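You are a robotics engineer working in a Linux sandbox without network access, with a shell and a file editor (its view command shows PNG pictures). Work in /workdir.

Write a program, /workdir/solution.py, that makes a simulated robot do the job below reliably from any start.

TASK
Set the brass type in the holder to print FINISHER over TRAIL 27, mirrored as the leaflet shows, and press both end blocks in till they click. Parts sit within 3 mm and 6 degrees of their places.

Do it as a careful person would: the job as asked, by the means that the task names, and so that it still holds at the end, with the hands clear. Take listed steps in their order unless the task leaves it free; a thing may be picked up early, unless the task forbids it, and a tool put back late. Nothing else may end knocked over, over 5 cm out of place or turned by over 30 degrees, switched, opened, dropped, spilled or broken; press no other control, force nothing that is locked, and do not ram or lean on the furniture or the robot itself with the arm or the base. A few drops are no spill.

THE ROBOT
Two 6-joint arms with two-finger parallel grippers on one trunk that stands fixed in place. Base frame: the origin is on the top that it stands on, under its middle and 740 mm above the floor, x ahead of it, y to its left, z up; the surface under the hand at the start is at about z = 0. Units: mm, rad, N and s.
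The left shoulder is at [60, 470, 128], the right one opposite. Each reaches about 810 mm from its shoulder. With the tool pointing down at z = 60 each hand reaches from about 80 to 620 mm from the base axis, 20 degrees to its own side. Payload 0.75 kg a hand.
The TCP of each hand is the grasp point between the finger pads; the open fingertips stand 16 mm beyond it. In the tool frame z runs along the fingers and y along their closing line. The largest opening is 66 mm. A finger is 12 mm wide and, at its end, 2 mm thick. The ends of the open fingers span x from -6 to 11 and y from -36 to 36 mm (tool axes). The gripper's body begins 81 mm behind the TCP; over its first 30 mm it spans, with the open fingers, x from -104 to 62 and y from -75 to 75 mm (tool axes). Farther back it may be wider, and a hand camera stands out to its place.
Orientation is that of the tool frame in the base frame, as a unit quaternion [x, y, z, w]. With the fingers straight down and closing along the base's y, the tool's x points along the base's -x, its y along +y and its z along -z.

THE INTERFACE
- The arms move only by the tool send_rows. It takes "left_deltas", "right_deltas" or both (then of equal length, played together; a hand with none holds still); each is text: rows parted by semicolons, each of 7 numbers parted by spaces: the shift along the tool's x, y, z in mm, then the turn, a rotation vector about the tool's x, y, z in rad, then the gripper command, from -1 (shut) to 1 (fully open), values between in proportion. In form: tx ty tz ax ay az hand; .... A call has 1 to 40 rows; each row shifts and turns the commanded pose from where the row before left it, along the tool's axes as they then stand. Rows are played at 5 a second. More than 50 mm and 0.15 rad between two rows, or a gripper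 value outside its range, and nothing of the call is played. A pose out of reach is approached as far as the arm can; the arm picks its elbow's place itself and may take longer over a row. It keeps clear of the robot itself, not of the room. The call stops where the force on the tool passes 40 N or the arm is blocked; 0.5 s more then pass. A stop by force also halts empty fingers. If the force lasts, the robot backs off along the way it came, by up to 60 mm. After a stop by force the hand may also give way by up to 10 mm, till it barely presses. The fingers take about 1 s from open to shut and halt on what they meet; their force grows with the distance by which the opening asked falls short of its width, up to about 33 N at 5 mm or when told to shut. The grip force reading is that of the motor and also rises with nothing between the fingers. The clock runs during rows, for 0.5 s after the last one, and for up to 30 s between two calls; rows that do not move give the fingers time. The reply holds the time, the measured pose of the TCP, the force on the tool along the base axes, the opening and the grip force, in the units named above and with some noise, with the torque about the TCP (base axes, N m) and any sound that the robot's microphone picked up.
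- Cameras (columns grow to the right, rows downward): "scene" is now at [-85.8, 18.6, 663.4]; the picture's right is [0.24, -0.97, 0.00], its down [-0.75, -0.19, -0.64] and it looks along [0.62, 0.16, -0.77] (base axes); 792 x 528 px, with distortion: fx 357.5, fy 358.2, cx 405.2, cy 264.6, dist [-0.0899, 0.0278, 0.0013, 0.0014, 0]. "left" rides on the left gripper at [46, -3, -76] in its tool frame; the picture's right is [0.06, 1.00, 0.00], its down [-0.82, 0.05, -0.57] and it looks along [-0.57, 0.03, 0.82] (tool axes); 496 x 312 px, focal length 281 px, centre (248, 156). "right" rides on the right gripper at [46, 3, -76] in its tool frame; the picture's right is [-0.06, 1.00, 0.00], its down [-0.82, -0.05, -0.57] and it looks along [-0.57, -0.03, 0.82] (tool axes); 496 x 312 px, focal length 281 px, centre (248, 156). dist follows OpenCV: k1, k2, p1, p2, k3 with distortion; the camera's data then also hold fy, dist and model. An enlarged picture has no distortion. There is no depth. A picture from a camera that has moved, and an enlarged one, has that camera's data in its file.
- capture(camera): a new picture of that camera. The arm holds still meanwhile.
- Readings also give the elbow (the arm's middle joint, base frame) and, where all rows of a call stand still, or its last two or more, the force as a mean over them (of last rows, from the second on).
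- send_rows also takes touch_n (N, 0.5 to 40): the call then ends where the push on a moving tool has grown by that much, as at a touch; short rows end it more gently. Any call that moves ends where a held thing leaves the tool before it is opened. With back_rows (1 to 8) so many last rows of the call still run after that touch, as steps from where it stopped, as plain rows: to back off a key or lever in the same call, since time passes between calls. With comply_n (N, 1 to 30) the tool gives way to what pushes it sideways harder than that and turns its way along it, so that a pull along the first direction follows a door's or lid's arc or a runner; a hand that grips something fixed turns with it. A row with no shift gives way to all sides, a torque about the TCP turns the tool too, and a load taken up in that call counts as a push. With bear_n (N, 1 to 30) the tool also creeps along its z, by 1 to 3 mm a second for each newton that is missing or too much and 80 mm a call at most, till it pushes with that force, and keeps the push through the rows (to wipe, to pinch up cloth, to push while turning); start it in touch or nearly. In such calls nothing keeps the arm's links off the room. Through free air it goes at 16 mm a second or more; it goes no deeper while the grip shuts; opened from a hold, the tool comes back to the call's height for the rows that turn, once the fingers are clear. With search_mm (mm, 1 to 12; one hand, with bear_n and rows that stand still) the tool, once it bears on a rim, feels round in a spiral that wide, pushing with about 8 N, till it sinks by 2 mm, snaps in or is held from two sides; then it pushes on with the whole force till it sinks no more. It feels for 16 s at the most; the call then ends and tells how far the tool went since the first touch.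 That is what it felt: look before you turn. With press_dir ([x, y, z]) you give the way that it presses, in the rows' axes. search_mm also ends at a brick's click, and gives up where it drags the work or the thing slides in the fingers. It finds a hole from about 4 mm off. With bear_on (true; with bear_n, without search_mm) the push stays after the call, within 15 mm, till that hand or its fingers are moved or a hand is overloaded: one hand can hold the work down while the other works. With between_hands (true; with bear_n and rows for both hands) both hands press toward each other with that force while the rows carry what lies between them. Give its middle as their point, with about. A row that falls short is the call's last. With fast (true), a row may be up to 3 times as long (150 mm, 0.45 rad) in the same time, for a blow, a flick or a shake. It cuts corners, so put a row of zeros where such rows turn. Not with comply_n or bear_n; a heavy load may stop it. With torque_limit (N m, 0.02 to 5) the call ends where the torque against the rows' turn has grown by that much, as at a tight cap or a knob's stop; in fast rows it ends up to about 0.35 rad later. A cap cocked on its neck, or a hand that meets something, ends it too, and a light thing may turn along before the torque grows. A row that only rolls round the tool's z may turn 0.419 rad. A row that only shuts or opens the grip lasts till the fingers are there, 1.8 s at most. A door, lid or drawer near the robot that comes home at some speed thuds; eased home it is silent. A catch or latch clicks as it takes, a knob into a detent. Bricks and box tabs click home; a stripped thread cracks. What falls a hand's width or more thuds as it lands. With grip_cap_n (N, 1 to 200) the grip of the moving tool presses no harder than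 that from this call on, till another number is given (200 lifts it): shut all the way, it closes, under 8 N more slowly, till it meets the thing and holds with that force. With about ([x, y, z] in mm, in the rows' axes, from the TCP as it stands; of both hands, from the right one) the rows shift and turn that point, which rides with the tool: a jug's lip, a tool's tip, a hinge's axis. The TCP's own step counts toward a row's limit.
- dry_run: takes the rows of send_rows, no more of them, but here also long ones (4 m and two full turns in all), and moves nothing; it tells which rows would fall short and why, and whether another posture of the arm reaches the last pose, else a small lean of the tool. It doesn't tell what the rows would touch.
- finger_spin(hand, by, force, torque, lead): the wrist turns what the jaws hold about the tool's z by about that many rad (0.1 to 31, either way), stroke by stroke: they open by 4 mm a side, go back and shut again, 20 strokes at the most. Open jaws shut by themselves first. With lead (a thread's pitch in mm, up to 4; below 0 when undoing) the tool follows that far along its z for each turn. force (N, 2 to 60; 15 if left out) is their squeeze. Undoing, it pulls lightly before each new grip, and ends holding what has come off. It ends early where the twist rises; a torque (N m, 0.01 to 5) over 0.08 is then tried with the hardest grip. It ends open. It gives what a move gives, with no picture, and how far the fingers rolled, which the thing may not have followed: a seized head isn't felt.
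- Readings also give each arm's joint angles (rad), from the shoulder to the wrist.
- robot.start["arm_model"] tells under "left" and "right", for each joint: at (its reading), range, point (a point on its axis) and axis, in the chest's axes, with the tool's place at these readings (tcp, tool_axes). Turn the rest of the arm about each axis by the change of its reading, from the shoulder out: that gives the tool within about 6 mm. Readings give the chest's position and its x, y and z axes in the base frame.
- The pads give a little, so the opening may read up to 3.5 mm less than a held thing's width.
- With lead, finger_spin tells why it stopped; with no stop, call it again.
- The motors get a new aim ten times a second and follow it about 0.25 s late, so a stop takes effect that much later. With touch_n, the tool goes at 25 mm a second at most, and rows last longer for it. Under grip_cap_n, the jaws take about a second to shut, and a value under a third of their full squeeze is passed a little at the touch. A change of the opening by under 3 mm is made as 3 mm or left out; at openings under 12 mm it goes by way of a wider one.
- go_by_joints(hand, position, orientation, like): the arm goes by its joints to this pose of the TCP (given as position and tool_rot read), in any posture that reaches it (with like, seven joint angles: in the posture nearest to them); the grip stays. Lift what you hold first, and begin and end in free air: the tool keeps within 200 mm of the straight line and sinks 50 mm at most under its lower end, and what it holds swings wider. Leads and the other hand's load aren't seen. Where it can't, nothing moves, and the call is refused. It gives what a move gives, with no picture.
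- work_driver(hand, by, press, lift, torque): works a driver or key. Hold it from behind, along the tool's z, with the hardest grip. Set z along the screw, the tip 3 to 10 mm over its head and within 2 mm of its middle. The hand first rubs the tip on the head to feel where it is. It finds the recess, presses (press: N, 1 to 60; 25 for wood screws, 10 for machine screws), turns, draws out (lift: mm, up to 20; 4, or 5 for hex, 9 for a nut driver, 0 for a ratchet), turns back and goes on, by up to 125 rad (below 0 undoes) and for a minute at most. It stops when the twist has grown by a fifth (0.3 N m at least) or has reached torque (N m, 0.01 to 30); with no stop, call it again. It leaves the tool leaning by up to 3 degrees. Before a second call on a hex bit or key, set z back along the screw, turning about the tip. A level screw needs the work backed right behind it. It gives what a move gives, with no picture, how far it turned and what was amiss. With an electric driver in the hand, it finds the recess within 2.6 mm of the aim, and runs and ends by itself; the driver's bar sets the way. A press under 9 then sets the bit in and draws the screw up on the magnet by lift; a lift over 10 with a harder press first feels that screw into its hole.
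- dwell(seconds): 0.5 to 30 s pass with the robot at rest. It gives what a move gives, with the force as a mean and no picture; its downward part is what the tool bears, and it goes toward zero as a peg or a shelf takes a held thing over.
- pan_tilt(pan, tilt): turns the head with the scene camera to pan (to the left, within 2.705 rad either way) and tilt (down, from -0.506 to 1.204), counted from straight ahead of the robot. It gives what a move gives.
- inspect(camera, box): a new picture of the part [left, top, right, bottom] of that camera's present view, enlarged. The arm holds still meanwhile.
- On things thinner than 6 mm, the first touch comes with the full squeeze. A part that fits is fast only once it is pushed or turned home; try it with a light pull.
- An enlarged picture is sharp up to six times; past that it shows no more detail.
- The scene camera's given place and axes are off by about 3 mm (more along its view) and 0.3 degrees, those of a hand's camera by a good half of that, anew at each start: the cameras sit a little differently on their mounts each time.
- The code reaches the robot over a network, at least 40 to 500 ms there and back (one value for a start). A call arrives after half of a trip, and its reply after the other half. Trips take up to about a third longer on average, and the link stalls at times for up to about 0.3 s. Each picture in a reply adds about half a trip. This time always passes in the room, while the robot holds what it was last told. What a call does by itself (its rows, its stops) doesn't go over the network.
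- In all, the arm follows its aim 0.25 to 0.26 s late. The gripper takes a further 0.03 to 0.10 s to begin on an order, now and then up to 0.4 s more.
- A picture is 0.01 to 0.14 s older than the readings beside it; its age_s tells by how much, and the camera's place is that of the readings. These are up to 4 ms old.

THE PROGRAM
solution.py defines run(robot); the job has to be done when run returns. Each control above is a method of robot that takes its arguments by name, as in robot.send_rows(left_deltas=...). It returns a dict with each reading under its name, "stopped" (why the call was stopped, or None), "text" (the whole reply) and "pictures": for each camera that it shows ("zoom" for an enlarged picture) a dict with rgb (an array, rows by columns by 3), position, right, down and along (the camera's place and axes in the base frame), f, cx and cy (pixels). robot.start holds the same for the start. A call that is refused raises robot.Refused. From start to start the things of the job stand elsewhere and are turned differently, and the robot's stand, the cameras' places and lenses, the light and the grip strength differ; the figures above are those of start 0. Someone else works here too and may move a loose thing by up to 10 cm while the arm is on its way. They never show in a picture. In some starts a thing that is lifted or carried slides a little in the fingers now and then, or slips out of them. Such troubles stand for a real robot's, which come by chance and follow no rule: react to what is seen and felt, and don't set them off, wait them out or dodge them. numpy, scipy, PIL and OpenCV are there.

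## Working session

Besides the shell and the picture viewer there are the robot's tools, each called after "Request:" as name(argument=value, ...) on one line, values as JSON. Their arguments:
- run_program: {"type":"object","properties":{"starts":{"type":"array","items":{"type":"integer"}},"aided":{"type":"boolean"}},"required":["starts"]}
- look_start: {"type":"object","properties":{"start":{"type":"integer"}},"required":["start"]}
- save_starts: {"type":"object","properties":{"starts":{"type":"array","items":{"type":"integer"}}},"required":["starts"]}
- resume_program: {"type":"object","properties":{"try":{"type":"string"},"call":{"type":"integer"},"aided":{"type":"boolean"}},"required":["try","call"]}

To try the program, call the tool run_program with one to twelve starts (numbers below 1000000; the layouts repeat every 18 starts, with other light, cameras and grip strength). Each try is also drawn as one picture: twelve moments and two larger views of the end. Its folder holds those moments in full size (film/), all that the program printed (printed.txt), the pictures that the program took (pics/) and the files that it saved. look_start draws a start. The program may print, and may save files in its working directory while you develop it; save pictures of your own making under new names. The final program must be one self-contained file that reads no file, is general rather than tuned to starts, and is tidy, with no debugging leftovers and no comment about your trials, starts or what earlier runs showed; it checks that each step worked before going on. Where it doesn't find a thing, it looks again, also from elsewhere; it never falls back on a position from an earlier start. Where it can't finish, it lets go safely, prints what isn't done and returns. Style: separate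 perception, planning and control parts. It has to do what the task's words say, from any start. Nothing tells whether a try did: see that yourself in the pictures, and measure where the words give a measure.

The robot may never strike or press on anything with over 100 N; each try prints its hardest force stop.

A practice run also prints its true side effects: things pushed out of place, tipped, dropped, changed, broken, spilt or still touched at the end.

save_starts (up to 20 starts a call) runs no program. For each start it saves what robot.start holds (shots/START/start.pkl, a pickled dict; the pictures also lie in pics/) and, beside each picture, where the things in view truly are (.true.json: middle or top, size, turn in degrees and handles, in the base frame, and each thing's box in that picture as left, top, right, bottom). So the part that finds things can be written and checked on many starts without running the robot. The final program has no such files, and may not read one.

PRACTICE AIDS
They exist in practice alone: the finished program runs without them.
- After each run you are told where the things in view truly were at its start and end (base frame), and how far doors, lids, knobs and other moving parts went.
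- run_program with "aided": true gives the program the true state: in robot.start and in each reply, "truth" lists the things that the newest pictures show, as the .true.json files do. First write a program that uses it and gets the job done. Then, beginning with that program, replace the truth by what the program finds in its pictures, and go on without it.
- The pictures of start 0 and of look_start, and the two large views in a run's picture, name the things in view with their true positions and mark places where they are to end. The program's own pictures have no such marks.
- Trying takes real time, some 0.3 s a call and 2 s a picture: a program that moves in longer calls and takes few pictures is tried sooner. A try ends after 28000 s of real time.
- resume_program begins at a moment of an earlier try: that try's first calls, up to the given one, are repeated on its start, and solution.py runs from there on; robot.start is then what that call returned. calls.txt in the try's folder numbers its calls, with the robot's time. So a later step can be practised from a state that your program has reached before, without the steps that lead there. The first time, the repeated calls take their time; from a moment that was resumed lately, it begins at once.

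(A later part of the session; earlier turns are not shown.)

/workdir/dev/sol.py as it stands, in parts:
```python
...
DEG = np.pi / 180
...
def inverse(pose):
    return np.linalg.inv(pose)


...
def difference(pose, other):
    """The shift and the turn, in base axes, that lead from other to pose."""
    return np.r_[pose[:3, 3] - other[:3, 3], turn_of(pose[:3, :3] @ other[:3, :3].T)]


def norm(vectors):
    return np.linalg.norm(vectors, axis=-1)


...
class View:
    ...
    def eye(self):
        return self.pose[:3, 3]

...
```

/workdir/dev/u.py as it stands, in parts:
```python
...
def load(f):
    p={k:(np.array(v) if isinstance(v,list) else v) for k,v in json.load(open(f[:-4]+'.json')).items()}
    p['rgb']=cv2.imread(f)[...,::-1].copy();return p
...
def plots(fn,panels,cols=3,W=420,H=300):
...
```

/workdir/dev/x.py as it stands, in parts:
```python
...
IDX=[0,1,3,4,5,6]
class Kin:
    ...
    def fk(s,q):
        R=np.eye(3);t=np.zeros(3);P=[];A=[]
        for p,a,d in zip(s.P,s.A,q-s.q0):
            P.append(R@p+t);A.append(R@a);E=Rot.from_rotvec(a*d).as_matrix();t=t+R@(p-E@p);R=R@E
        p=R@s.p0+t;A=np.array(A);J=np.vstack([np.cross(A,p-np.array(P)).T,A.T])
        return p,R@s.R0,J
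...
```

View /tmp/a.png

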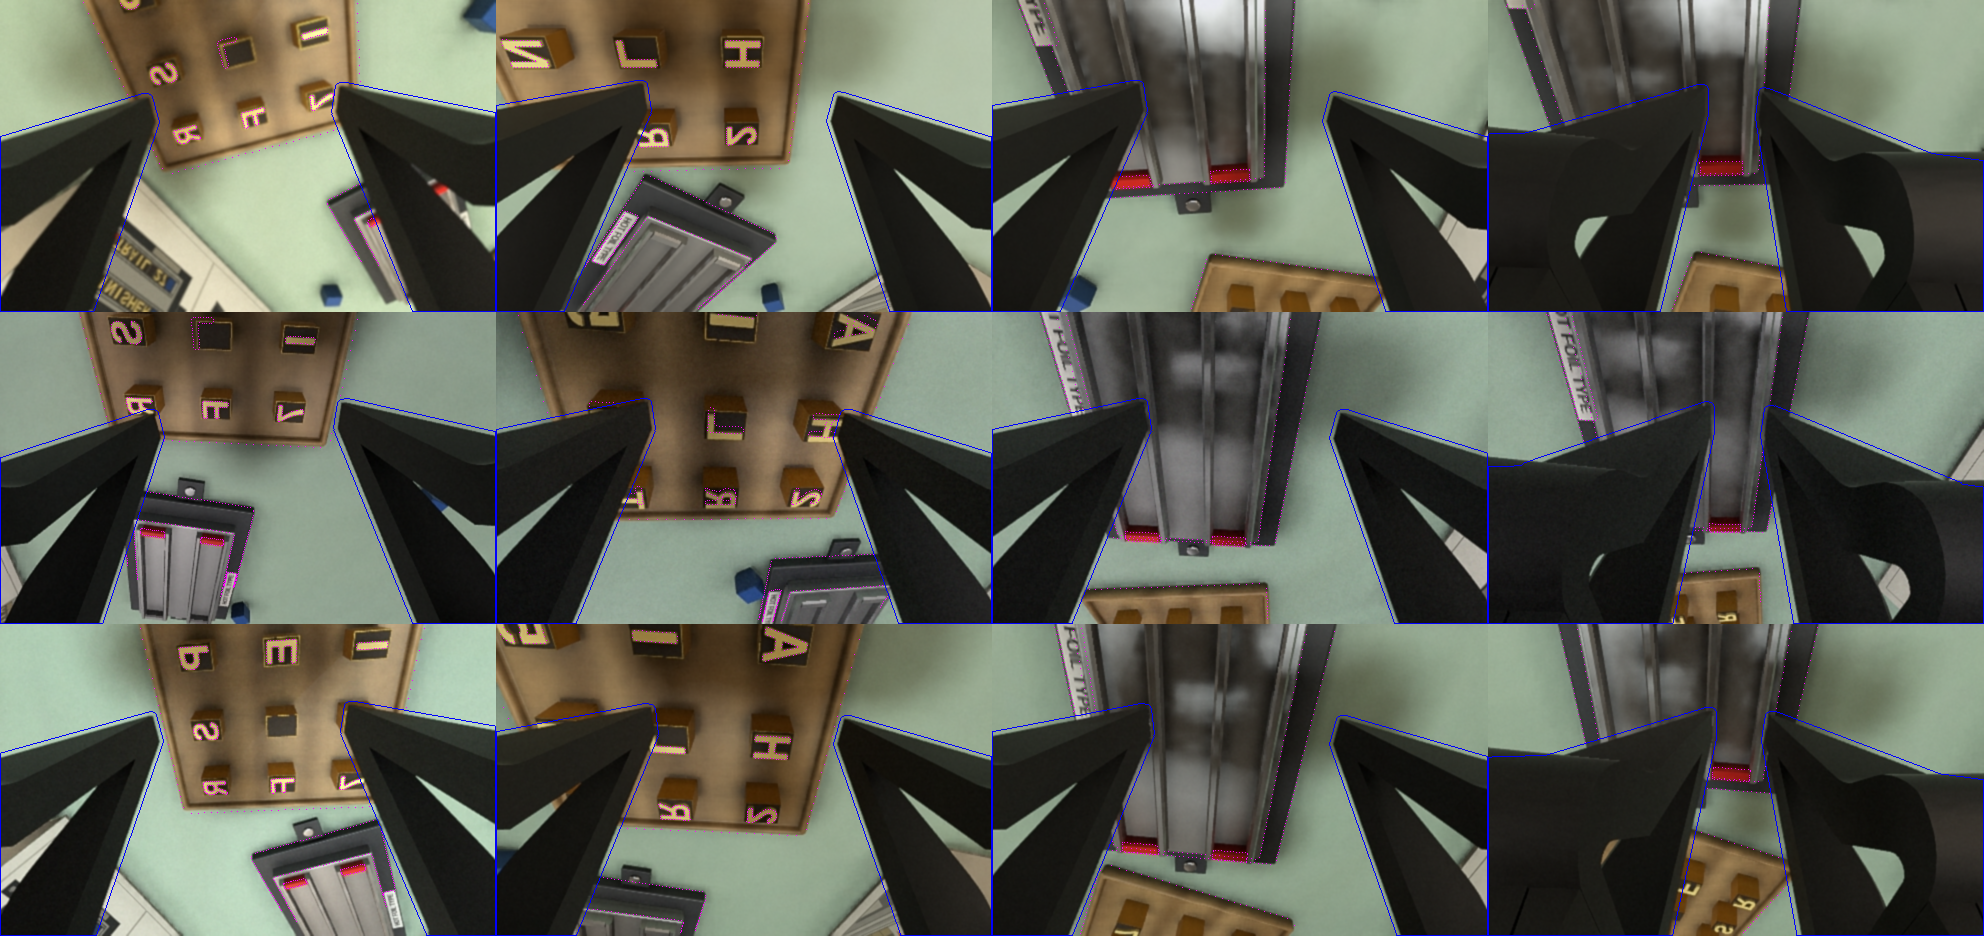

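```bash
cd /workdir/dev; cat > t5.py <<'E'
from sol import *
import pickle,u
from x import Kin,IDX
D=pickle.load(open('loc.pkl','rb'));P=[]
for s,d in D.items():
    st=pickle.load(open(f'../shots/{s}/start.pkl','rb'))
    for side in ('left','right'):
        k=Kin(st['arm_model'][side],np.array([0,0,128.]));Y=[];H=[];W=[];Q=[];TG=[]
        for i,sd,tag,r,C0,C,sup,cov in d['R']:
            if sd!=side or sup<.76: continue
            q=np.array(r[side+'_joint angles'])[IDX];p,R,J=k.fk(q);mi=inverse(d['mount'][side]);t0=C0@mi;y=difference(C@mi,t0)
            J[:3]+=np.cross(J[3:].T,t0[:3,3]-p).T
            tool=np.kron(np.eye(2),R);base=np.eye(6);base[:3,3:]=np.cross(np.eye(3),p-[300,150,0]).T
            H.append(np.hstack([J*.03,tool*[4,4,4,.01,.01,.01],base*[5,5,1,.003,.003,.005],J[:,1:3]*J[2,1:3]/400*.02]));Y.append(y);Q.append(q);TG.append(tag)
            W.append(np.linalg.cholesky(np.linalg.inv(cov+np.diag([.3,.3,.3,.002,.002,.002])**2)).T)
        H,Y,W,Q=map(np.array,(H,Y,W,Q));w=np.ones(len(Y))
        for it in range(5):
            A=np.vstack((W@H)*w[:,None,None]);b=((W@Y[...,None])[...,0]*w[:,None]).ravel();x=np.linalg.solve(A.T@A+np.eye(A.shape[1]),A.T@b)
            res=Y-H@x;w=1/np.sqrt(1+(norm((W@res[...,None])[...,0])/4)**2)
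        U=np.array([1,1,1,1/DEG,1/DEG,1/DEG])
        print(s,side,len(Y),'mean',Y.mean(0)*U,'sd',Y.std(0)*U,'res',res.std(0)*U)
        if side=='left': P.append((f'{s} pos',[(np.arange(len(Y)),res[:,i]) for i in range(3)],1));P.append((f'{s} rot',[(np.arange(len(Y)),res[:,i]/DEG) for i in range(3,6)],1))
u.plots('/tmp/a.png',P[0::2]+P[1::2],5,320,220)
E
python3 t5.py
```

```text
2 left 33 mean [ 4.48 -2.29 -2.91  3.37 -0.96 -4.01] sd [0.99 1.83 1.56 0.38 0.5  0.25] res [0.52 0.5  0.51 0.28 0.34 0.29]
2 right 12 mean [-3.58 -8.99  0.45  0.04  3.36 -2.27] sd [1.17 1.47 0.74 0.61 0.48 0.28] res [0.82 0.6  0.63 0.56 0.53 0.19]
6 left 27 mean [-4.98 -6.02 -5.25 -1.09 -1.03  3.01] sd [0.88 0.71 1.51 0.64 0.6  0.29] res [0.82 0.83 0.81 0.42 0.43 0.23]
6 right 14 mean [-2.19 -2.88 -1.49 -1.71 -1.67  2.31] sd [0.82 0.42 0.47 0.28 0.28 0.29] res [0.64 0.35 0.44 0.25 0.26 0.15]
8 left 34 mean [-2.58 -0.82 -2.34  0.39 -0.06  1.79] sd [1.02 1.51 1.08 0.23 0.29 0.14] res [0.37 0.43 0.45 0.2  0.28 0.14]
8 right 8 mean [ 4.8  -7.13 -3.03 -2.5   2.14  5.07] sd [0.69 0.53 0.5  1.16 0.48 0.22] res [0.35 0.48 0.51 0.94 0.36 0.16]
13 left 26 mean [-3.4  -0.75 -3.31 -3.03 -0.51  7.67] sd [1.65 0.93 1.02 0.76 0.85 0.38] res [0.69 0.97 0.8  0.29 0.31 0.24]
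13 right 15 mean [ 0.33  2.39 -2.92 -2.21 -1.4  -0.08] sd [0.87 0.49 0.76 0.36 0.37 0.26] res [0.55 0.42 0.76 0.35 0.36 0.18]
16 left 34 mean [ 3.87 -3.73 -0.66 -0.58 -1.7  -1.23] sd [0.47 0.61 1.63 0.6  0.49 0.15] res [0.65 0.57 0.59 0.35 0.39 0.12]
16 right 12 mean [-1.54 -2.66  4.26 -0.17  3.32  0.07] sd [0.38 1.31 0.53 0.41 0.27 0.12] res [0.17 0.21 0.17 0.14 0.14 0.06]
```

View /tmp/a.png

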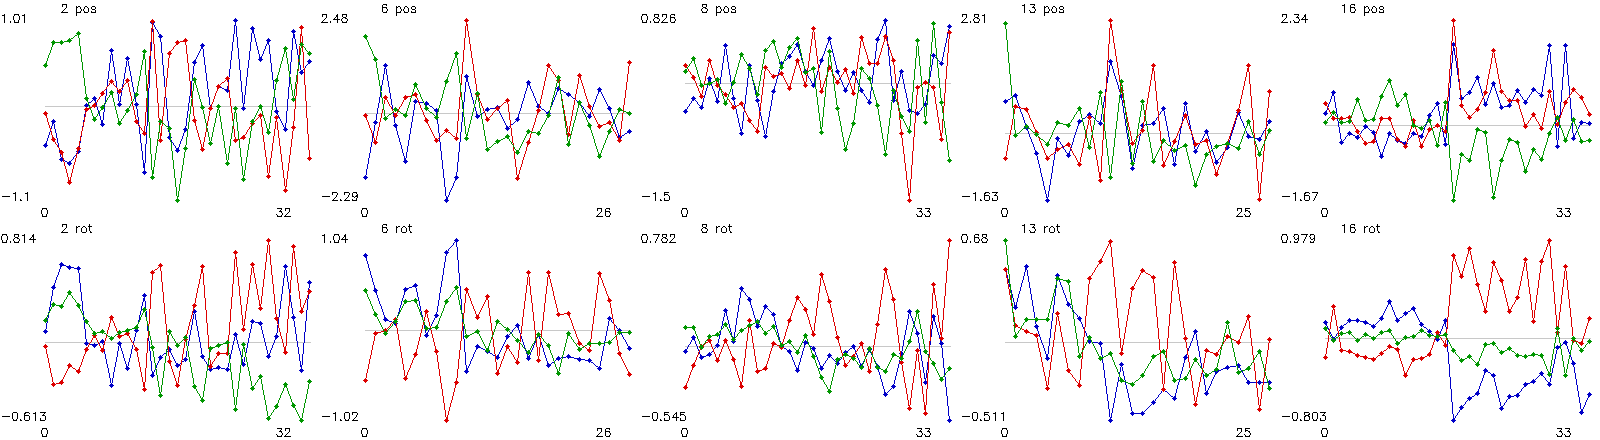

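```bash
cd /workdir && ls && ls src dev && cat src/1_base.py src/2_vision.py
```

```text
dev
pics
runs
shots
solution.py
src
start0
dev:
__pycache__
ba.py
build.sh
glyph.py
glyph2.py
glyph_avg.pkl
lay.py
loc.pkl
mont.py
sol.py
t1.py
t2.py
t3.py
t4.py
t5.py
u.py
x.py

src:
1_base.py
2_vision.py
3_models.py
4_survey.py
"""Sets brass type in a hot-foil holder and locks both lines with their end blocks.

The head camera maps the table. Each hand camera then fixes its hand against that map and
against the piece that it handles, because the arms' own readings are millimetres off.
One arm sets every piece; the other brings over what the first cannot reach.

Parts: geometry, the things of the job, perception, planning, control, the job.
Units are mm and rad; a pose is a 4 x 4 matrix in the base frame.
"""
import functools
import itertools
from dataclasses import dataclass, field

import cv2
import numpy as np
from scipy.spatial.transform import Rotation

# ======================================================================================
# Geometry
# ======================================================================================

DEG = np.pi / 180
UP = np.array([0.0, 0.0, 1.0])


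def make_pose(shift=(0, 0, 0), turn=(0, 0, 0)):
    """The pose with this position and rotation vector."""
    pose = np.eye(4)
    pose[:3, :3] = cv2.Rodrigues(np.array(turn, float))[0]
    pose[:3, 3] = shift
    return pose


def level_pose(position, yaw):
    return make_pose(position, (0, 0, yaw))


def inverse(pose):
    return np.linalg.inv(pose)


def apply(pose, points):
    return np.asarray(points, float) @ pose[:3, :3].T + pose[:3, 3]


def raised(pose, height):
    return make_pose((0, 0, height)) @ pose


def yaw_of(pose):
    return np.arctan2(pose[1, 0], pose[0, 0])


def turn_of(matrix):
    return Rotation.from_matrix(matrix[:3, :3]).as_rotvec()


def difference(pose, other):
    """The shift and the turn, in base axes, that lead from other to pose."""
    return np.r_[pose[:3, 3] - other[:3, 3], turn_of(pose[:3, :3] @ other[:3, :3].T)]


def norm(vectors):
    return np.linalg.norm(vectors, axis=-1)


def unit(vectors):
    return vectors / (norm(vectors)[..., None] + 1e-12)


def box_corners(half_x, half_y, low, high):
    return np.array(list(itertools.product((-half_x, half_x), (-half_y, half_y), (low, high))), float)


def grid(*axes):
    return np.stack(np.meshgrid(*axes, indexing="ij"), -1).reshape(-1, len(axes))


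# ======================================================================================
# The things of the job
# ======================================================================================
# Each thing's frame lies under its middle. The holder's x points to the red stops and its
# y to the first line; a piece that is set has the holder's axes.

BLANK, BLOCK = " ", "#"
LINES = ("FINISHER", "TRAIL 27")

TYPE_WIDTH, TYPE_DEPTH, TYPE_SHOULDER, TYPE_HEIGHT = 15.0, 20.0, 21.0, 23.0
BLOCK_HALF, BLOCK_HEIGHT = (9.5, 10.0), 20.0
TRAY_HALF, TRAY_FLOOR, TRAY_RIM = (81.0, 85.0), 6.0, 12.0
PLATE_HALF, PLATE_TOP = (100.0, 62.0), 8.0
BED_HALF, BED_TOP = (82.0, 47.0), 20.0
RAIL_TOP, RAIL_END = 28.0, 78.3
CHANNEL_Y, CHANNEL_HALF = (27.25, -27.25), (70.25, 10.5)
LABEL_MIDDLE, LABEL_HALF = (-30.4, -55.0), (35.5, 5.4)

# The mirrored faces seen from above, in tenths of a mm; the metal lies left of each loop.
GLYPH_OUTLINES = {
    "A": "-16,84 -61,-84 -35,-84 -24,-41 24,-41 35,-84 61,-84 16,84 / 0,56 17,-14 -17,-14",
    "E": "61,84 -57,84 -57,56 30,56 30,15 -50,15 -50,-13 30,-13 30,-56 -61,-56 -61,-84 61,-84",
    "F": "-61,84 -61,56 26,56 26,5 -58,5 -58,-23 26,-23 26,-84 61,-84 61,84",
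    "H": "-61,84 -61,-84 -31,-84 -31,-12 31,-12 31,-84 61,-84 61,84 31,84 31,17 -31,17 -31,84",
    "I": "-18,84 -18,-84 18,-84 18,84",
    "L": "61,84 26,84 26,-56 -61,-56 -61,-84 61,-84",
    "N": "-61,84 -61,-84 -27,-84 34,41 34,-84 61,-84 61,84 27,84 -34,-41 -34,84",
    "P": "-36,78 -51,65 -59,46 -62,25 -56,2 -41,-16 -19,-25 29,-25 29,-84 61,-84 61,84 -12,84"
         " / 30,56 29,3 -12,3 -27,14 -30,34 -23,50 -9,56",
    "R": "-35,78 -52,59 -56,29 -49,1 -28,-15 -62,-84 -30,-84 0,-20 31,-20 31,-84 60,-84 60,84 -13,84"
         " / 31,56 31,7 -11,7 -24,15 -28,35 -21,51 -10,56",
    "S": "8,84 -17,83 -35,77 -48,66 -58,43 -29,39 -19,56 1,60 19,57 26,46 26,36 19,24 -38,7 -52,-5"
         " -58,-18 -61,-37 -56,-60 -37,-77 -15,-83 12,-83 38,-76 52,-64 61,-45 59,-38 34,-33 24,-53"
         " 0,-58 -19,-55 -30,-46 -32,-31 -22,-18 34,-2 48,11 55,27 54,52 45,69 30,79",
    "T": "-61,84 -61,56 -15,56 -15,-84 15,-84 15,56 61,56 61,84",
    "2": "-33,77 -47,65 -54,52 -54,22 -38,-4 4,-38 20,-56 -58,-56 -58,-84 58,-84 57,-60 50,-45 27,-20"
         " -12,13 -23,33 -19,50 -5,57 14,54 25,34 56,36 50,59 36,74 15,83 -7,85",
    "5": "-49,84 -49,58 19,58 22,20 -1,28 -23,27 -46,15 -58,-9 -60,-33 -54,-53 -43,-69 -22,-81 10,-85"
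         " 36,-78 53,-61 60,-40 30,-37 14,-58 -6,-57 -17,-51 -24,-40 -25,-19 -18,-5 -5,1 9,0 24,-10"
         " 55,-9 49,84",
    "7": "-57,84 -57,58 -17,-12 -6,-47 -1,-84 34,-84 30,-51 23,-25 9,5 -25,56 57,56 57,84",
}
GLYPHS = {name: [np.array([pair.split(",") for pair in loop.split()], float) / 10 for loop in text.split("/")]
          for name, text in GLYPH_OUTLINES.items()}


def holder_solids():
    """The corners of the holder's convex parts: plate, ears and bed with rails."""
    return [box_corners(*PLATE_HALF, 0, PLATE_TOP), box_corners(123, 12, 0, 6),
            np.vstack([box_corners(*BED_HALF, PLATE_TOP, BED_TOP), box_corners(RAIL_END, 43, BED_TOP, RAIL_TOP)])]


@dataclass(eq=False)
class Piece:
    """A piece of type or an end block. Type whose face has not been read has no name."""
    name: str
    pose: np.ndarray

    @property
    def size(self):
        if self.name == BLOCK:
            return np.array([2 * BLOCK_HALF[0], 2 * BLOCK_HALF[1], BLOCK_HEIGHT])
        return np.array([TYPE_WIDTH, TYPE_DEPTH, TYPE_SHOULDER])

    @property
    def corners(self):
        return apply(self.pose, box_corners(*self.size[:2] / 2, 0, self.size[2]))

    @property
    def middle(self):
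        return apply(self.pose, UP * self.size / 2)

    @property
    def upright(self):
        return self.pose[2, 2] > 0.9


@dataclass
class Table:
    """What is known of the table: the holder, the trays, the loose pieces and those in each line."""
    holder: np.ndarray
    trays: list = field(default_factory=list)
    loose: list = field(default_factory=list)
    lines: tuple = field(default_factory=lambda: ([], []))

    @property
    def pieces(self):
        return self.loose + self.lines[0] + self.lines[1]

    def ground(self, point):
        """The height of what a piece at this place stands on."""
        place = abs(apply(inverse(self.holder), point)[:2])
        if np.all(place < BED_HALF):
            return BED_TOP
        if np.all(place < PLATE_HALF):
            return PLATE_TOP
        in_tray = any(np.all(abs(apply(inverse(tray), point)[:2]) < TRAY_HALF) for tray in self.trays)
        return TRAY_FLOOR if in_tray else 0.0


# ======================================================================================
# Perception: pictures and the fitting of edge models
# ======================================================================================
# An edge model is an array with one row for each sample: its point, the edge's direction,
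# the outward direction, a tone (RGB weights whose sum falls outward) and its slack in mm.

POINT, ALONG, OUTWARD, TONE, SLACK = slice(0, 3), slice(3, 6), slice(6, 9), slice(9, 12), 12
BRIGHT, DARK = (0.4, 0.6, 0.0), (-0.2, -0.6, -0.2)
REDDISH, BLUISH, UNBLUE, UNRED = (1.0, -1.0, 0.0), (-0.5, -0.7, 0.6), (0.0, -0.3, -0.9), (-1.0, 0.0, 0.5)


class View:
    """An undistorted picture with its camera's pose and a mask of what cannot be seen."""

    def __init__(self, picture):
        self.rgb = cv2.GaussianBlur(np.asarray(picture["rgb"], np.float32), (0, 0), 0.7)
        self.focal = float(picture["f"])
        self.centre = np.array([picture["cx"], picture["cy"]]) - 0.5
        axes = np.stack([picture["right"], picture["down"], picture["along"]], 1)
        self.pose = make_pose(picture["position"], turn_of(axes))
        self.size = np.array(self.rgb.shape[1::-1])
        self.hidden = np.zeros(self.rgb.shape[:2], np.uint8)

    @property
    def eye(self):
        return self.pose[:3, 3]

    def depth(self, points):
        return np.maximum((np.asarray(points) - self.eye) @ self.pose[:3, 2], 1.0)

    def project(self, points):
        across = (np.asarray(points) - self.eye) @ self.pose[:3, :2]
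        return self.centre + self.focal * across / self.depth(points)[..., None]

    def on_level(self, pixels, height):
        """Where the rays through these pixels meet a level plane."""
        rays = (np.asarray(pixels) - self.centre) / self.focal @ self.pose[:3, :2].T + self.pose[:3, 2]
        return self.eye + rays * (height - self.eye[2]) / np.minimum(rays[..., 2:], -1e-3)

    def colours(self, pixels):
        """The colours at a two-dimensional array of pixels."""
        return cv2.remap(self.rgb, np.float32(pixels), None, cv2.INTER_LINEAR, borderMode=cv2.BORDER_REPLICATE)

    def shows(self, pixels):
        inside = np.all((pixels > 2) & (pixels < self.size - 3), -1)
        index = np.clip(np.rint(pixels), 0, self.size - 1).astype(int)
        return inside & (self.hidden[index[..., 1], index[..., 0]] == 0)

    def paint(self, mask, points, margin=0, convex=True):
        """Marks the outline of these points in a mask, widened by a margin in pixels."""
        pixels = np.int32(np.clip(np.rint(self.project(points)), -20000, 20000))
        polygon = cv2.convexHull(pixels) if convex else pixels
        cv2.fillPoly(mask, [polygon], 1)
        if margin:
            cv2.polylines(mask, [polygon], True, 1, 2 * int(np.ceil(margin)) + 1)

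    def plane_pixels(self, pose, half_x, half_y, per_mm):
        """The pixels that show a patch of a pose's xy plane, as rows along y and columns along x."""
        x, y = (np.arange(-round(half * per_mm), round(half * per_mm) + 1) / per_mm for half in (half_x, half_y))
        x, y = np.meshgrid(x, y)
        return self.project(apply(pose, np.stack([x, y, 0 * x], -1)))


def edge_rows(start, end, outward, tone, spacing, slack):
    count = max(1, round(norm(end - start) / spacing))
    points = start + np.outer((np.arange(count) + 0.75) / (count + 0.5), end - start)
    return np.hstack([points, np.tile(np.r_[unit(end - start), outward, tone, slack], (count, 1))])


def loop_edges(pose, loop, height, tone, spacing, slack=0.1):
    """The edges of an anticlockwise loop that lies flat at a height in a pose's frame."""
    points = apply(pose, np.c_[loop, np.full(len(loop), height)])
    return np.vstack([edge_rows(a, b, unit(np.cross(b - a, pose[:3, 2])), tone, spacing, slack)
                      for a, b in zip(points, np.roll(points, -1, 0))])


def outline_edges(eye, corners, tone, spacing, slack=0.15, radius=0.0):
    """The outline, seen from eye, of the convex body round these corners, rounded off outward by radius."""
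    middle = corners.mean(0)
    rays = corners - eye
    first, second = np.triu_indices(len(corners), 1)
    normals = unit(np.cross(rays[first], rays[second]))
    normals *= -np.sign(normals @ (middle - eye))[:, None]
    outermost = ((normals @ rays.T).max(1) < 1e-6) & (norm(normals) > 0.5)
    return np.vstack([edge_rows(corners[i] + radius * n, corners[j] + radius * n, n, tone, spacing, slack)
                      for i, j, n in zip(first[outermost], second[outermost], normals[outermost])])


def moved(edges, pose):
    result = edges.copy()
    result[:, POINT] = apply(pose, edges[:, POINT])
    for part in (ALONG, OUTWARD):
        result[:, part] = edges[:, part] @ pose[:3, :3].T
    return result


def rectangle(half_x, half_y):
    return np.array([(-half_x, -half_y), (half_x, -half_y), (half_x, half_y), (-half_x, half_y)])


def edge_pixels(view, edges):
    """The pixel of each sample and the outward normal there."""
    pixels = view.project(edges[:, POINT])
    along = view.project(edges[:, POINT] + 0.1 * edges[:, ALONG]) - pixels
    outward = view.project(edges[:, POINT] + 0.1 * edges[:, OUTWARD]) - pixels
    normals = unit(along[:, ::-1] * (1, -1))
    return pixels, normals * np.sign((normals * outward).sum(1))[:, None]


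def edge_contrast(view, edges, pixels, normals, gap):
    """How much the tone falls, as a share of the brightness, across pixels (samples by trials)."""
    inner, outer = (view.colours(pixels + side * gap * normals[:, None]) for side in (-1, 1))
    fall = ((inner - outer) * edges[:, None, TONE]).sum(-1)
    return fall / (np.maximum(inner, outer).max(-1) + 15) * view.shows(pixels)


def match_edges(view, edges, reach):
    """Seeks each visible sample's edge within reach (mm). Gives samples, normals, matched pixels, found."""
    pixels, normals = edge_pixels(view, edges)
    seen = view.shows(pixels)
    edges, pixels, normals = edges[seen], pixels[seen], normals[seen]
    if not len(edges):
        return edges, normals, pixels, np.zeros(0, bool)
    limit = np.clip(reach * view.focal / view.depth(edges[:, POINT]), 2.0, 60.0)
    steps = np.arange(-np.ceil(limit.max()) - 2, np.ceil(limit.max()) + 3)
    line = pixels[:, None] + steps[:, None] * normals[:, None]
    colours = view.colours(line)
    tone = (colours * edges[:, None, TONE]).sum(-1)
    fall = tone[:, :-2] - tone[:, 2:]
    before, here, after = fall[:, :-2], fall[:, 1:-1], fall[:, 2:]
    share = steps[2:-2] / limit[:, None]
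    peak = ((here >= before) & (here > after) & (abs(share) <= 1) & view.shows(line[:, 2:-2])
            & (here > 2.0 + 0.03 * colours[:, 2:-2].max(-1)))
    best = np.arange(len(edges)), np.argmax(peak * here * (1 - 0.5 * share ** 2), 1)
    bend = np.minimum(before[best] - 2 * here[best] + after[best], -1e-6)
    offset = steps[2:-2][best[1]] + np.clip(0.5 * (before[best] - after[best]) / bend, -1, 1)
    return edges, normals, pixels + offset[:, None] * normals, peak[best]


@dataclass
class Fit:
    """A fitted pose, its offset from the guess with covariance, and how many samples show and agree."""
    pose: np.ndarray
    offset: np.ndarray
    covariance: np.ndarray
    seen: int
    support: float


def fit_model(view, model, guess, prior, reaches, frame=None):
    """Moves a model's pose from a guess until its edges meet the picture's.

    model(pose) gives the edges. The prior (six deviations or a covariance) bounds the shift
    and the turn in the axes of frame, which is the guess itself unless given.
    """
    frame = guess if frame is None else frame
    prior = np.diag(np.maximum(prior, 1e-5) ** 2) if np.ndim(prior) == 1 else prior
    stiffness = information = np.linalg.inv(prior)
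    offset, agree = np.zeros(6), np.zeros(0, bool)

    def motion():
        return frame @ make_pose(offset[:3], offset[3:]) @ inverse(frame)

    for reach in reaches:
        edges, normals, targets, found = match_edges(view, model(motion() @ guess), reach)
        if found.sum() < 6:
            agree = np.zeros(len(edges), bool)
            break
        anchors = apply(inverse(motion()), edges[:, POINT])
        for tolerance in (0.6 * reach, 0.35 * reach, 0.2 * reach, 0.2 * reach):
            points = apply(motion(), anchors)
            pixels, scale = view.project(points), view.focal / view.depth(points)
            miss = ((targets - pixels) * normals).sum(1) / scale
            noise = np.hypot(0.3 / scale, edges[:, SLACK])
            slant = ((pixels - view.centre) * normals).sum(1) / view.focal
            pull = np.c_[normals, -slant] @ view.pose[:3, :3].T @ frame[:3, :3]
            jacobian = np.hstack([pull, np.cross(apply(inverse(frame), points) - offset[:3], pull)])
            weight = found / (2.5 * noise) ** 2 / (1 + miss ** 2 / (tolerance ** 2 + 4 * noise ** 2)) ** 2
            information = stiffness + jacobian.T @ (weight[:, None] * jacobian)
            offset = offset + np.linalg.solve(information, jacobian.T @ (weight * miss) - stiffness @ offset)
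            agree = found & (abs(miss) < 0.2 + 2 * noise)
    return Fit(motion() @ guess, offset, np.linalg.inv(information), len(agree), agree.sum() / max(len(agree), 1))


def search_model(view, model, poses, reach, step):
    """Slides a model over the picture, up to reach (mm), in each pose.

    Gives (score, pose, shift in pixels) for each pose, the best first.
    """
    results = []
    for pose in poses:
        edges = model(pose)
        pixels, normals = edge_pixels(view, edges)
        scale = view.focal / np.median(view.depth(edges[:, POINT]))
        line = np.arange(-round(reach / step), round(reach / step) + 1) * step * scale
        shifts = grid(line, line)
        contrast = edge_contrast(view, edges, pixels[:, None] + shifts, normals, max(0.8 * step * scale, 1.5))
        scores = np.clip(contrast / 0.2, -0.5, 1).mean(0)
        results.append((scores.max(), pose, shifts[scores.argmax()]))
    return sorted(results, key=lambda result: -result[0])


def slid(view, pose, shift, height):
    """The pose moved on its level so that its point at this height shifts so many pixels."""
    point = pose[:3, 3] + height * UP
    return make_pose(view.on_level(view.project(point) + shift, point[2]) - point) @ pose
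```

```bash
cd /workdir && cat src/3_models.py src/4_survey.py dev/x.py
```

```text
# ======================================================================================
# Perception: how each thing looks
# ======================================================================================

def rounded_outline(eye, pose, half, top, radius, tone, spacing, slack):
    core = box_corners(half[0] - radius, half[1] - radius, radius, top - radius)
    return outline_edges(eye, apply(pose, core), tone, spacing, slack, radius)


def holder_edges(eye, pose):
    plate = rounded_outline(eye, pose, PLATE_HALF, PLATE_TOP, 1.5, DARK, 3, 0.2)
    plate[apply(inverse(pose), plate[:, POINT])[:, 2] < PLATE_TOP / 2, SLACK] = 1.5
    parts = [plate, loop_edges(pose, rectangle(*BED_HALF), BED_TOP, BRIGHT, 3, 0.3),
             loop_edges(pose, rectangle(*LABEL_HALF) + LABEL_MIDDLE, PLATE_TOP, BRIGHT, 2)]
    half = (RAIL_END - CHANNEL_HALF[0]) / 2
    stop = np.vstack([box_corners(half, CHANNEL_HALF[1], RAIL_TOP - 1.4, RAIL_TOP - 1.3),
                      box_corners(half - 1.3, CHANNEL_HALF[1], RAIL_TOP - 0.1, RAIL_TOP)])
    for y in CHANNEL_Y:
        parts.append(outline_edges(eye, apply(pose, stop + (RAIL_END - half, y, 0)), REDDISH, 2, 0.3))
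    return np.vstack(parts)


def tray_edges(eye, pose):
    return rounded_outline(eye, pose, TRAY_HALF, TRAY_RIM, 2.0, REDDISH, 6, 0.8)


@functools.lru_cache(None)
def glyph_edges(name):
    return np.vstack([loop_edges(np.eye(4), loop, TYPE_HEIGHT, BRIGHT, 1.5) for loop in GLYPHS[name]])


@functools.lru_cache(None)
def glyph_picture(name, per_mm):
    """The glyph's face as View.plane_pixels(pose, 7, 9, per_mm) shows it."""
    size = np.array([14 * per_mm + 1, 18 * per_mm + 1])
    fine = np.zeros(8 * size[::-1], np.uint8)
    cv2.fillPoly(fine, [np.int32(np.rint(8 * per_mm * loop + 4 * size - 0.5)) for loop in GLYPHS[name]], 255)
    return cv2.GaussianBlur(cv2.resize(np.float32(fine), size, interpolation=cv2.INTER_AREA), (0, 0), 0.4 * per_mm)


def block_edges(eye, pose):
    half = np.array(BLOCK_HALF)
    corners = np.vstack([np.c_[rectangle(*half - (2.5, 2.5)), np.zeros(4)],
                         box_corners(*half, 4.0, BLOCK_HEIGHT - 1),
                         np.c_[rectangle(*half - 1), np.full(4, BLOCK_HEIGHT)]])
    return outline_edges(eye, apply(pose, corners), BLUISH, 1.0, 0.1)


def piece_edges(eye, name, pose):
    if name == BLOCK:
        return block_edges(eye, pose)
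    half = (TYPE_WIDTH / 2, TYPE_DEPTH / 2)
    body = outline_edges(eye, apply(pose, box_corners(*half, 0, TYPE_SHOULDER)), UNBLUE, 1.5, 0.25)
    if name is None or unit(eye - pose[:3, 3]) @ pose[:3, 2] < 0.4:
        return body
    body = body[apply(inverse(pose), body[:, POINT])[:, 2] < TYPE_SHOULDER - 0.1]
    face = loop_edges(pose, rectangle(half[0] - 0.3, half[1] - 0.3), TYPE_SHOULDER, UNRED, 1.0, 0.15)
    return np.vstack([body, face if name == BLANK else moved(glyph_edges(name), pose)])


def glyph_likeness(view, name, pose):
    """The correlation of the picture with this glyph on a piece in this pose."""
    patch = view.colours(view.plane_pixels(pose @ make_pose(UP * TYPE_HEIGHT), 7, 9, 3))[..., 1]
    return float(cv2.matchTemplate(np.ascontiguousarray(patch), glyph_picture(name, 3), cv2.TM_CCOEFF_NORMED)[0, 0])


def fit_resting(view, name, guess, height_doubt=0.0):
    """Fits a piece that may shift and turn on what it rests on."""
    return fit_model(view, lambda pose: piece_edges(view.eye, name, pose), guess,
                     [5, 5, height_doubt, 0, 0, 0.2], (1.6, 1.2, 0.8), make_pose(Piece(name, guess).middle))


def read_glyph(view, foot, reach, names=tuple(GLYPHS)):
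    """Reads the upright type that stands within reach of this point. Gives its likeness and the piece."""
    trials = []
    for yaw in np.arange(0, 360, 10) * DEG:
        pose = level_pose(foot, yaw)
        patch = view.colours(view.plane_pixels(raised(pose, TYPE_HEIGHT), 7 + reach, 9 + reach, 2))[..., 1].copy()
        for name in names:
            _, score, _, at = cv2.minMaxLoc(cv2.matchTemplate(patch, glyph_picture(name, 2), cv2.TM_CCOEFF_NORMED))
            trials.append((score, name, pose @ make_pose((at[0] / 2 - reach, at[1] / 2 - reach, 0))))
    trials.sort(key=lambda trial: -trial[0])
    pieces = [Piece(name, fit_resting(view, name, pose).pose) for _, name, pose in trials[:8]]
    return max(((glyph_likeness(view, piece.name, piece.pose), piece) for piece in pieces), key=lambda pair: pair[0])


def finger_outline(side, opening):
    """A finger's outline as its hand's camera sees it, in the frame of the fingertips."""
    return np.array([(15.9, 24.7, -53.0), (4.92, 1.93, 0), (4.92, 0, 0), (-4.92, 0, 0), (-31.5, 7.35, -75.0)]) \
        * (1, side, 1) + (0, side * opening / 2, 0)


def finger_edges(pose, opening):
    parts = []
    for side in (-1, 1):
        points = apply(pose, finger_outline(side, opening))
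        inward = -side * pose[:3, 1]
        parts += [edge_rows(points[1], points[1] + 0.65 * (points[0] - points[1]), pose[:3, 0], DARK, 1.5, 0.1),
                  edge_rows(points[2], points[3], inward, DARK, 1.3, 0.1),
                  edge_rows(points[3], points[4], inward, DARK, 2.0, 0.1)]
    return np.vstack(parts)


def hide_fingers(view, tips, opening):
    for side in (-1, 1):
        root = np.array([(-5, 45, -75.0), (22, 45, -66.0), (23.5, 5, -62.0)]) * (1, side, 1) + (0, side * opening / 2, 0)
        outline = finger_outline(side, opening)
        view.paint(view.hidden, apply(tips, outline), 0.008 * view.focal)
        view.paint(view.hidden, apply(tips, np.vstack([root, outline[-1]])), 0.008 * view.focal)


# ======================================================================================
# Perception: the table through the head camera
# ======================================================================================

TABLE_TINT = np.array([0.89, 1.0, 0.86])


def blobs(view, mask, height, least, most):
    """The middles, on a level plane, of a mask's patches whose area (square mm) lies in a range."""
    _, _, stats, middles = cv2.connectedComponentsWithStats(np.uint8(mask))
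    points = view.on_level(middles[1:], height)
    areas = stats[1:, cv2.CC_STAT_AREA] * (view.depth(points) / view.focal) ** 2
    return points[(areas > least) & (areas < most)]


def is_brass(rgb):
    red, green, blue = np.moveaxis(rgb + 3, -1, 0)
    return (blue < 0.36 * red) & (green > 0.42 * red) & (green > 1.5 * blue)


def is_red(rgb):
    red, green, blue = np.moveaxis(rgb + 3, -1, 0)
    return (red > 1.7 * green) & (green < 1.4 * blue)


def is_blue(rgb):
    red, green, blue = np.moveaxis(rgb + 3, -1, 0)
    return (blue > 1.45 * red) & (blue > 1.15 * green)


def is_warm(rgb):
    red, green, blue = np.moveaxis(rgb + 3, -1, 0)
    return (red > 1.06 * green) & (green > 1.25 * blue)


def is_table(rgb):
    red, green, blue = np.moveaxis(rgb + 3, -1, 0)
    return (green > 1.03 * red) & (green > 1.06 * blue)


import numpy as np, time, pickle
from scipy.spatial.transform import Rotation as Rot
np.set_printoptions(precision=2,suppress=True,linewidth=200)
DOWN=np.diag([-1.,1,-1])
def Rz(a): return Rot.from_rotvec([0,0,a]).as_matrix()
class Arm:
    def __init__(s,robot,side):
        s.robot=robot;s.side=side;s.upd(robot.start);s.cp=s.p.copy();s.cR=s.R.copy();s.g=1
    def upd(s,r):
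        s.r=r;k=s.side
        s.p=np.array(r[k+'_position']);s.R=Rot.from_quat(r[k+'_tool_rot']).as_matrix();s.q=np.array(r[k+'_joint angles']);s.F=np.array(r[k+'_contact_force']);s.w=r[k+'_width']
    def go(s,p,R=None,g=None,step=30,hold=0,n=None,**kw):
        p=np.array(p,float);R=s.cR if R is None else R
        if g is not None:s.g=g
        rv=Rot.from_matrix(s.cR.T@R).as_rotvec()
        n=n or int(max(1,np.ceil(np.linalg.norm(p-s.cp)/step),np.ceil(np.linalg.norm(rv)/.14)))
        rows=[];Rc=s.cR
        for i in range(n):
            rows.append([*(Rc.T@(p-s.cp)/n),*(rv/n),s.g]);Rc=Rc@Rot.from_rotvec(rv/n).as_matrix()
        rows+=[[0]*6+[s.g]]*hold
        r=s.robot.send_rows(**{s.side+'_deltas':';'.join(' '.join('%.5f'%v for v in x) for x in rows)},**kw)
        s.cp=p;s.cR=R;s.upd(r);return r
    def show(s,tag=''):
        print(tag,'t',s.r['t'],'cmd',s.cp,'err',s.p-s.cp,'rot',np.degrees(Rot.from_matrix(s.R@s.cR.T).as_rotvec()),'F',s.F,'w',s.w,s.r['stopped'] or '')
def Ry(a): return Rot.from_rotvec([0,a,0]).as_matrix()
def Rx(a): return Rot.from_rotvec([a,0,0]).as_matrix()
def proj(p,X):
    d=np.array(X,float)-p['position'];z=d@p['along']
    return np.stack([p['cx']+p['f']*(d@p['right'])/z,p['cy']+p['f']*(d@p['down'])/z],-1)
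def zoom(robot,cam,p,X,k):
    H,W=p['rgb'].shape[:2];u,v=proj(p,X);w=W/k/2;h=H/k/2
    u=np.clip(u,w,W-w);v=np.clip(v,h,H-h)
    return robot.inspect(camera=cam,box=[int(u-w),int(v-h),int(u+w),int(v+h)])['pictures']['zoom']
IDX=[0,1,3,4,5,6]
class Kin:
    def __init__(s,m,chest):
        s.q0=np.array(m['at'])[IDX];s.P=np.array(m['point'])[IDX]+chest;A=np.array(m['axis'])[IDX];s.A=A/np.linalg.norm(A,axis=1)[:,None]
        s.p0=np.array(m['tcp'])+chest;s.R0=Rot.from_matrix(np.array(m['tool_axes']).T).as_matrix()
    def fk(s,q):
        R=np.eye(3);t=np.zeros(3);P=[];A=[]
        for p,a,d in zip(s.P,s.A,q-s.q0):
            P.append(R@p+t);A.append(R@a);E=Rot.from_rotvec(a*d).as_matrix();t=t+R@(p-E@p);R=R@E
        p=R@s.p0+t;A=np.array(A);J=np.vstack([np.cross(A,p-np.array(P)).T,A.T])
        return p,R@s.R0,J
    def ik(s,p,R,q):
        for i in range(30):
            a,B,J=s.fk(q);e=np.r_[p-a,Rot.from_matrix(R@B.T).as_rotvec()];d=np.linalg.solve(J,e);q=q+d*min(1,.3/(abs(d).max()+1e-12))
            if abs(d).max()<1e-7:break
        return q
def play(a,poses,**kw):
    rows=[]
    for p,R in poses:
        rows.append([*(a.cR.T@(p-a.cp)),*Rot.from_matrix(a.cR.T@R).as_rotvec(),a.g]);a.cp=p;a.cR=R
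    r=a.robot.send_rows(**{a.side+'_deltas':';'.join(' '.join('%.6f'%v for v in x) for x in rows)},**kw);a.upd(r);return r
def qest(a,k):
    q=a.q[IDX];p,R,J=k.fk(q)
    A=np.vstack([np.eye(6)/.00035,J[:3]/.1,J[3:]/.0007]);b=np.r_[np.zeros(6),(a.p-p)/.1,Rot.from_matrix(a.R@R.T).as_rotvec()/.0007]
    return q+np.linalg.lstsq(A,b,rcond=None)[0]
```

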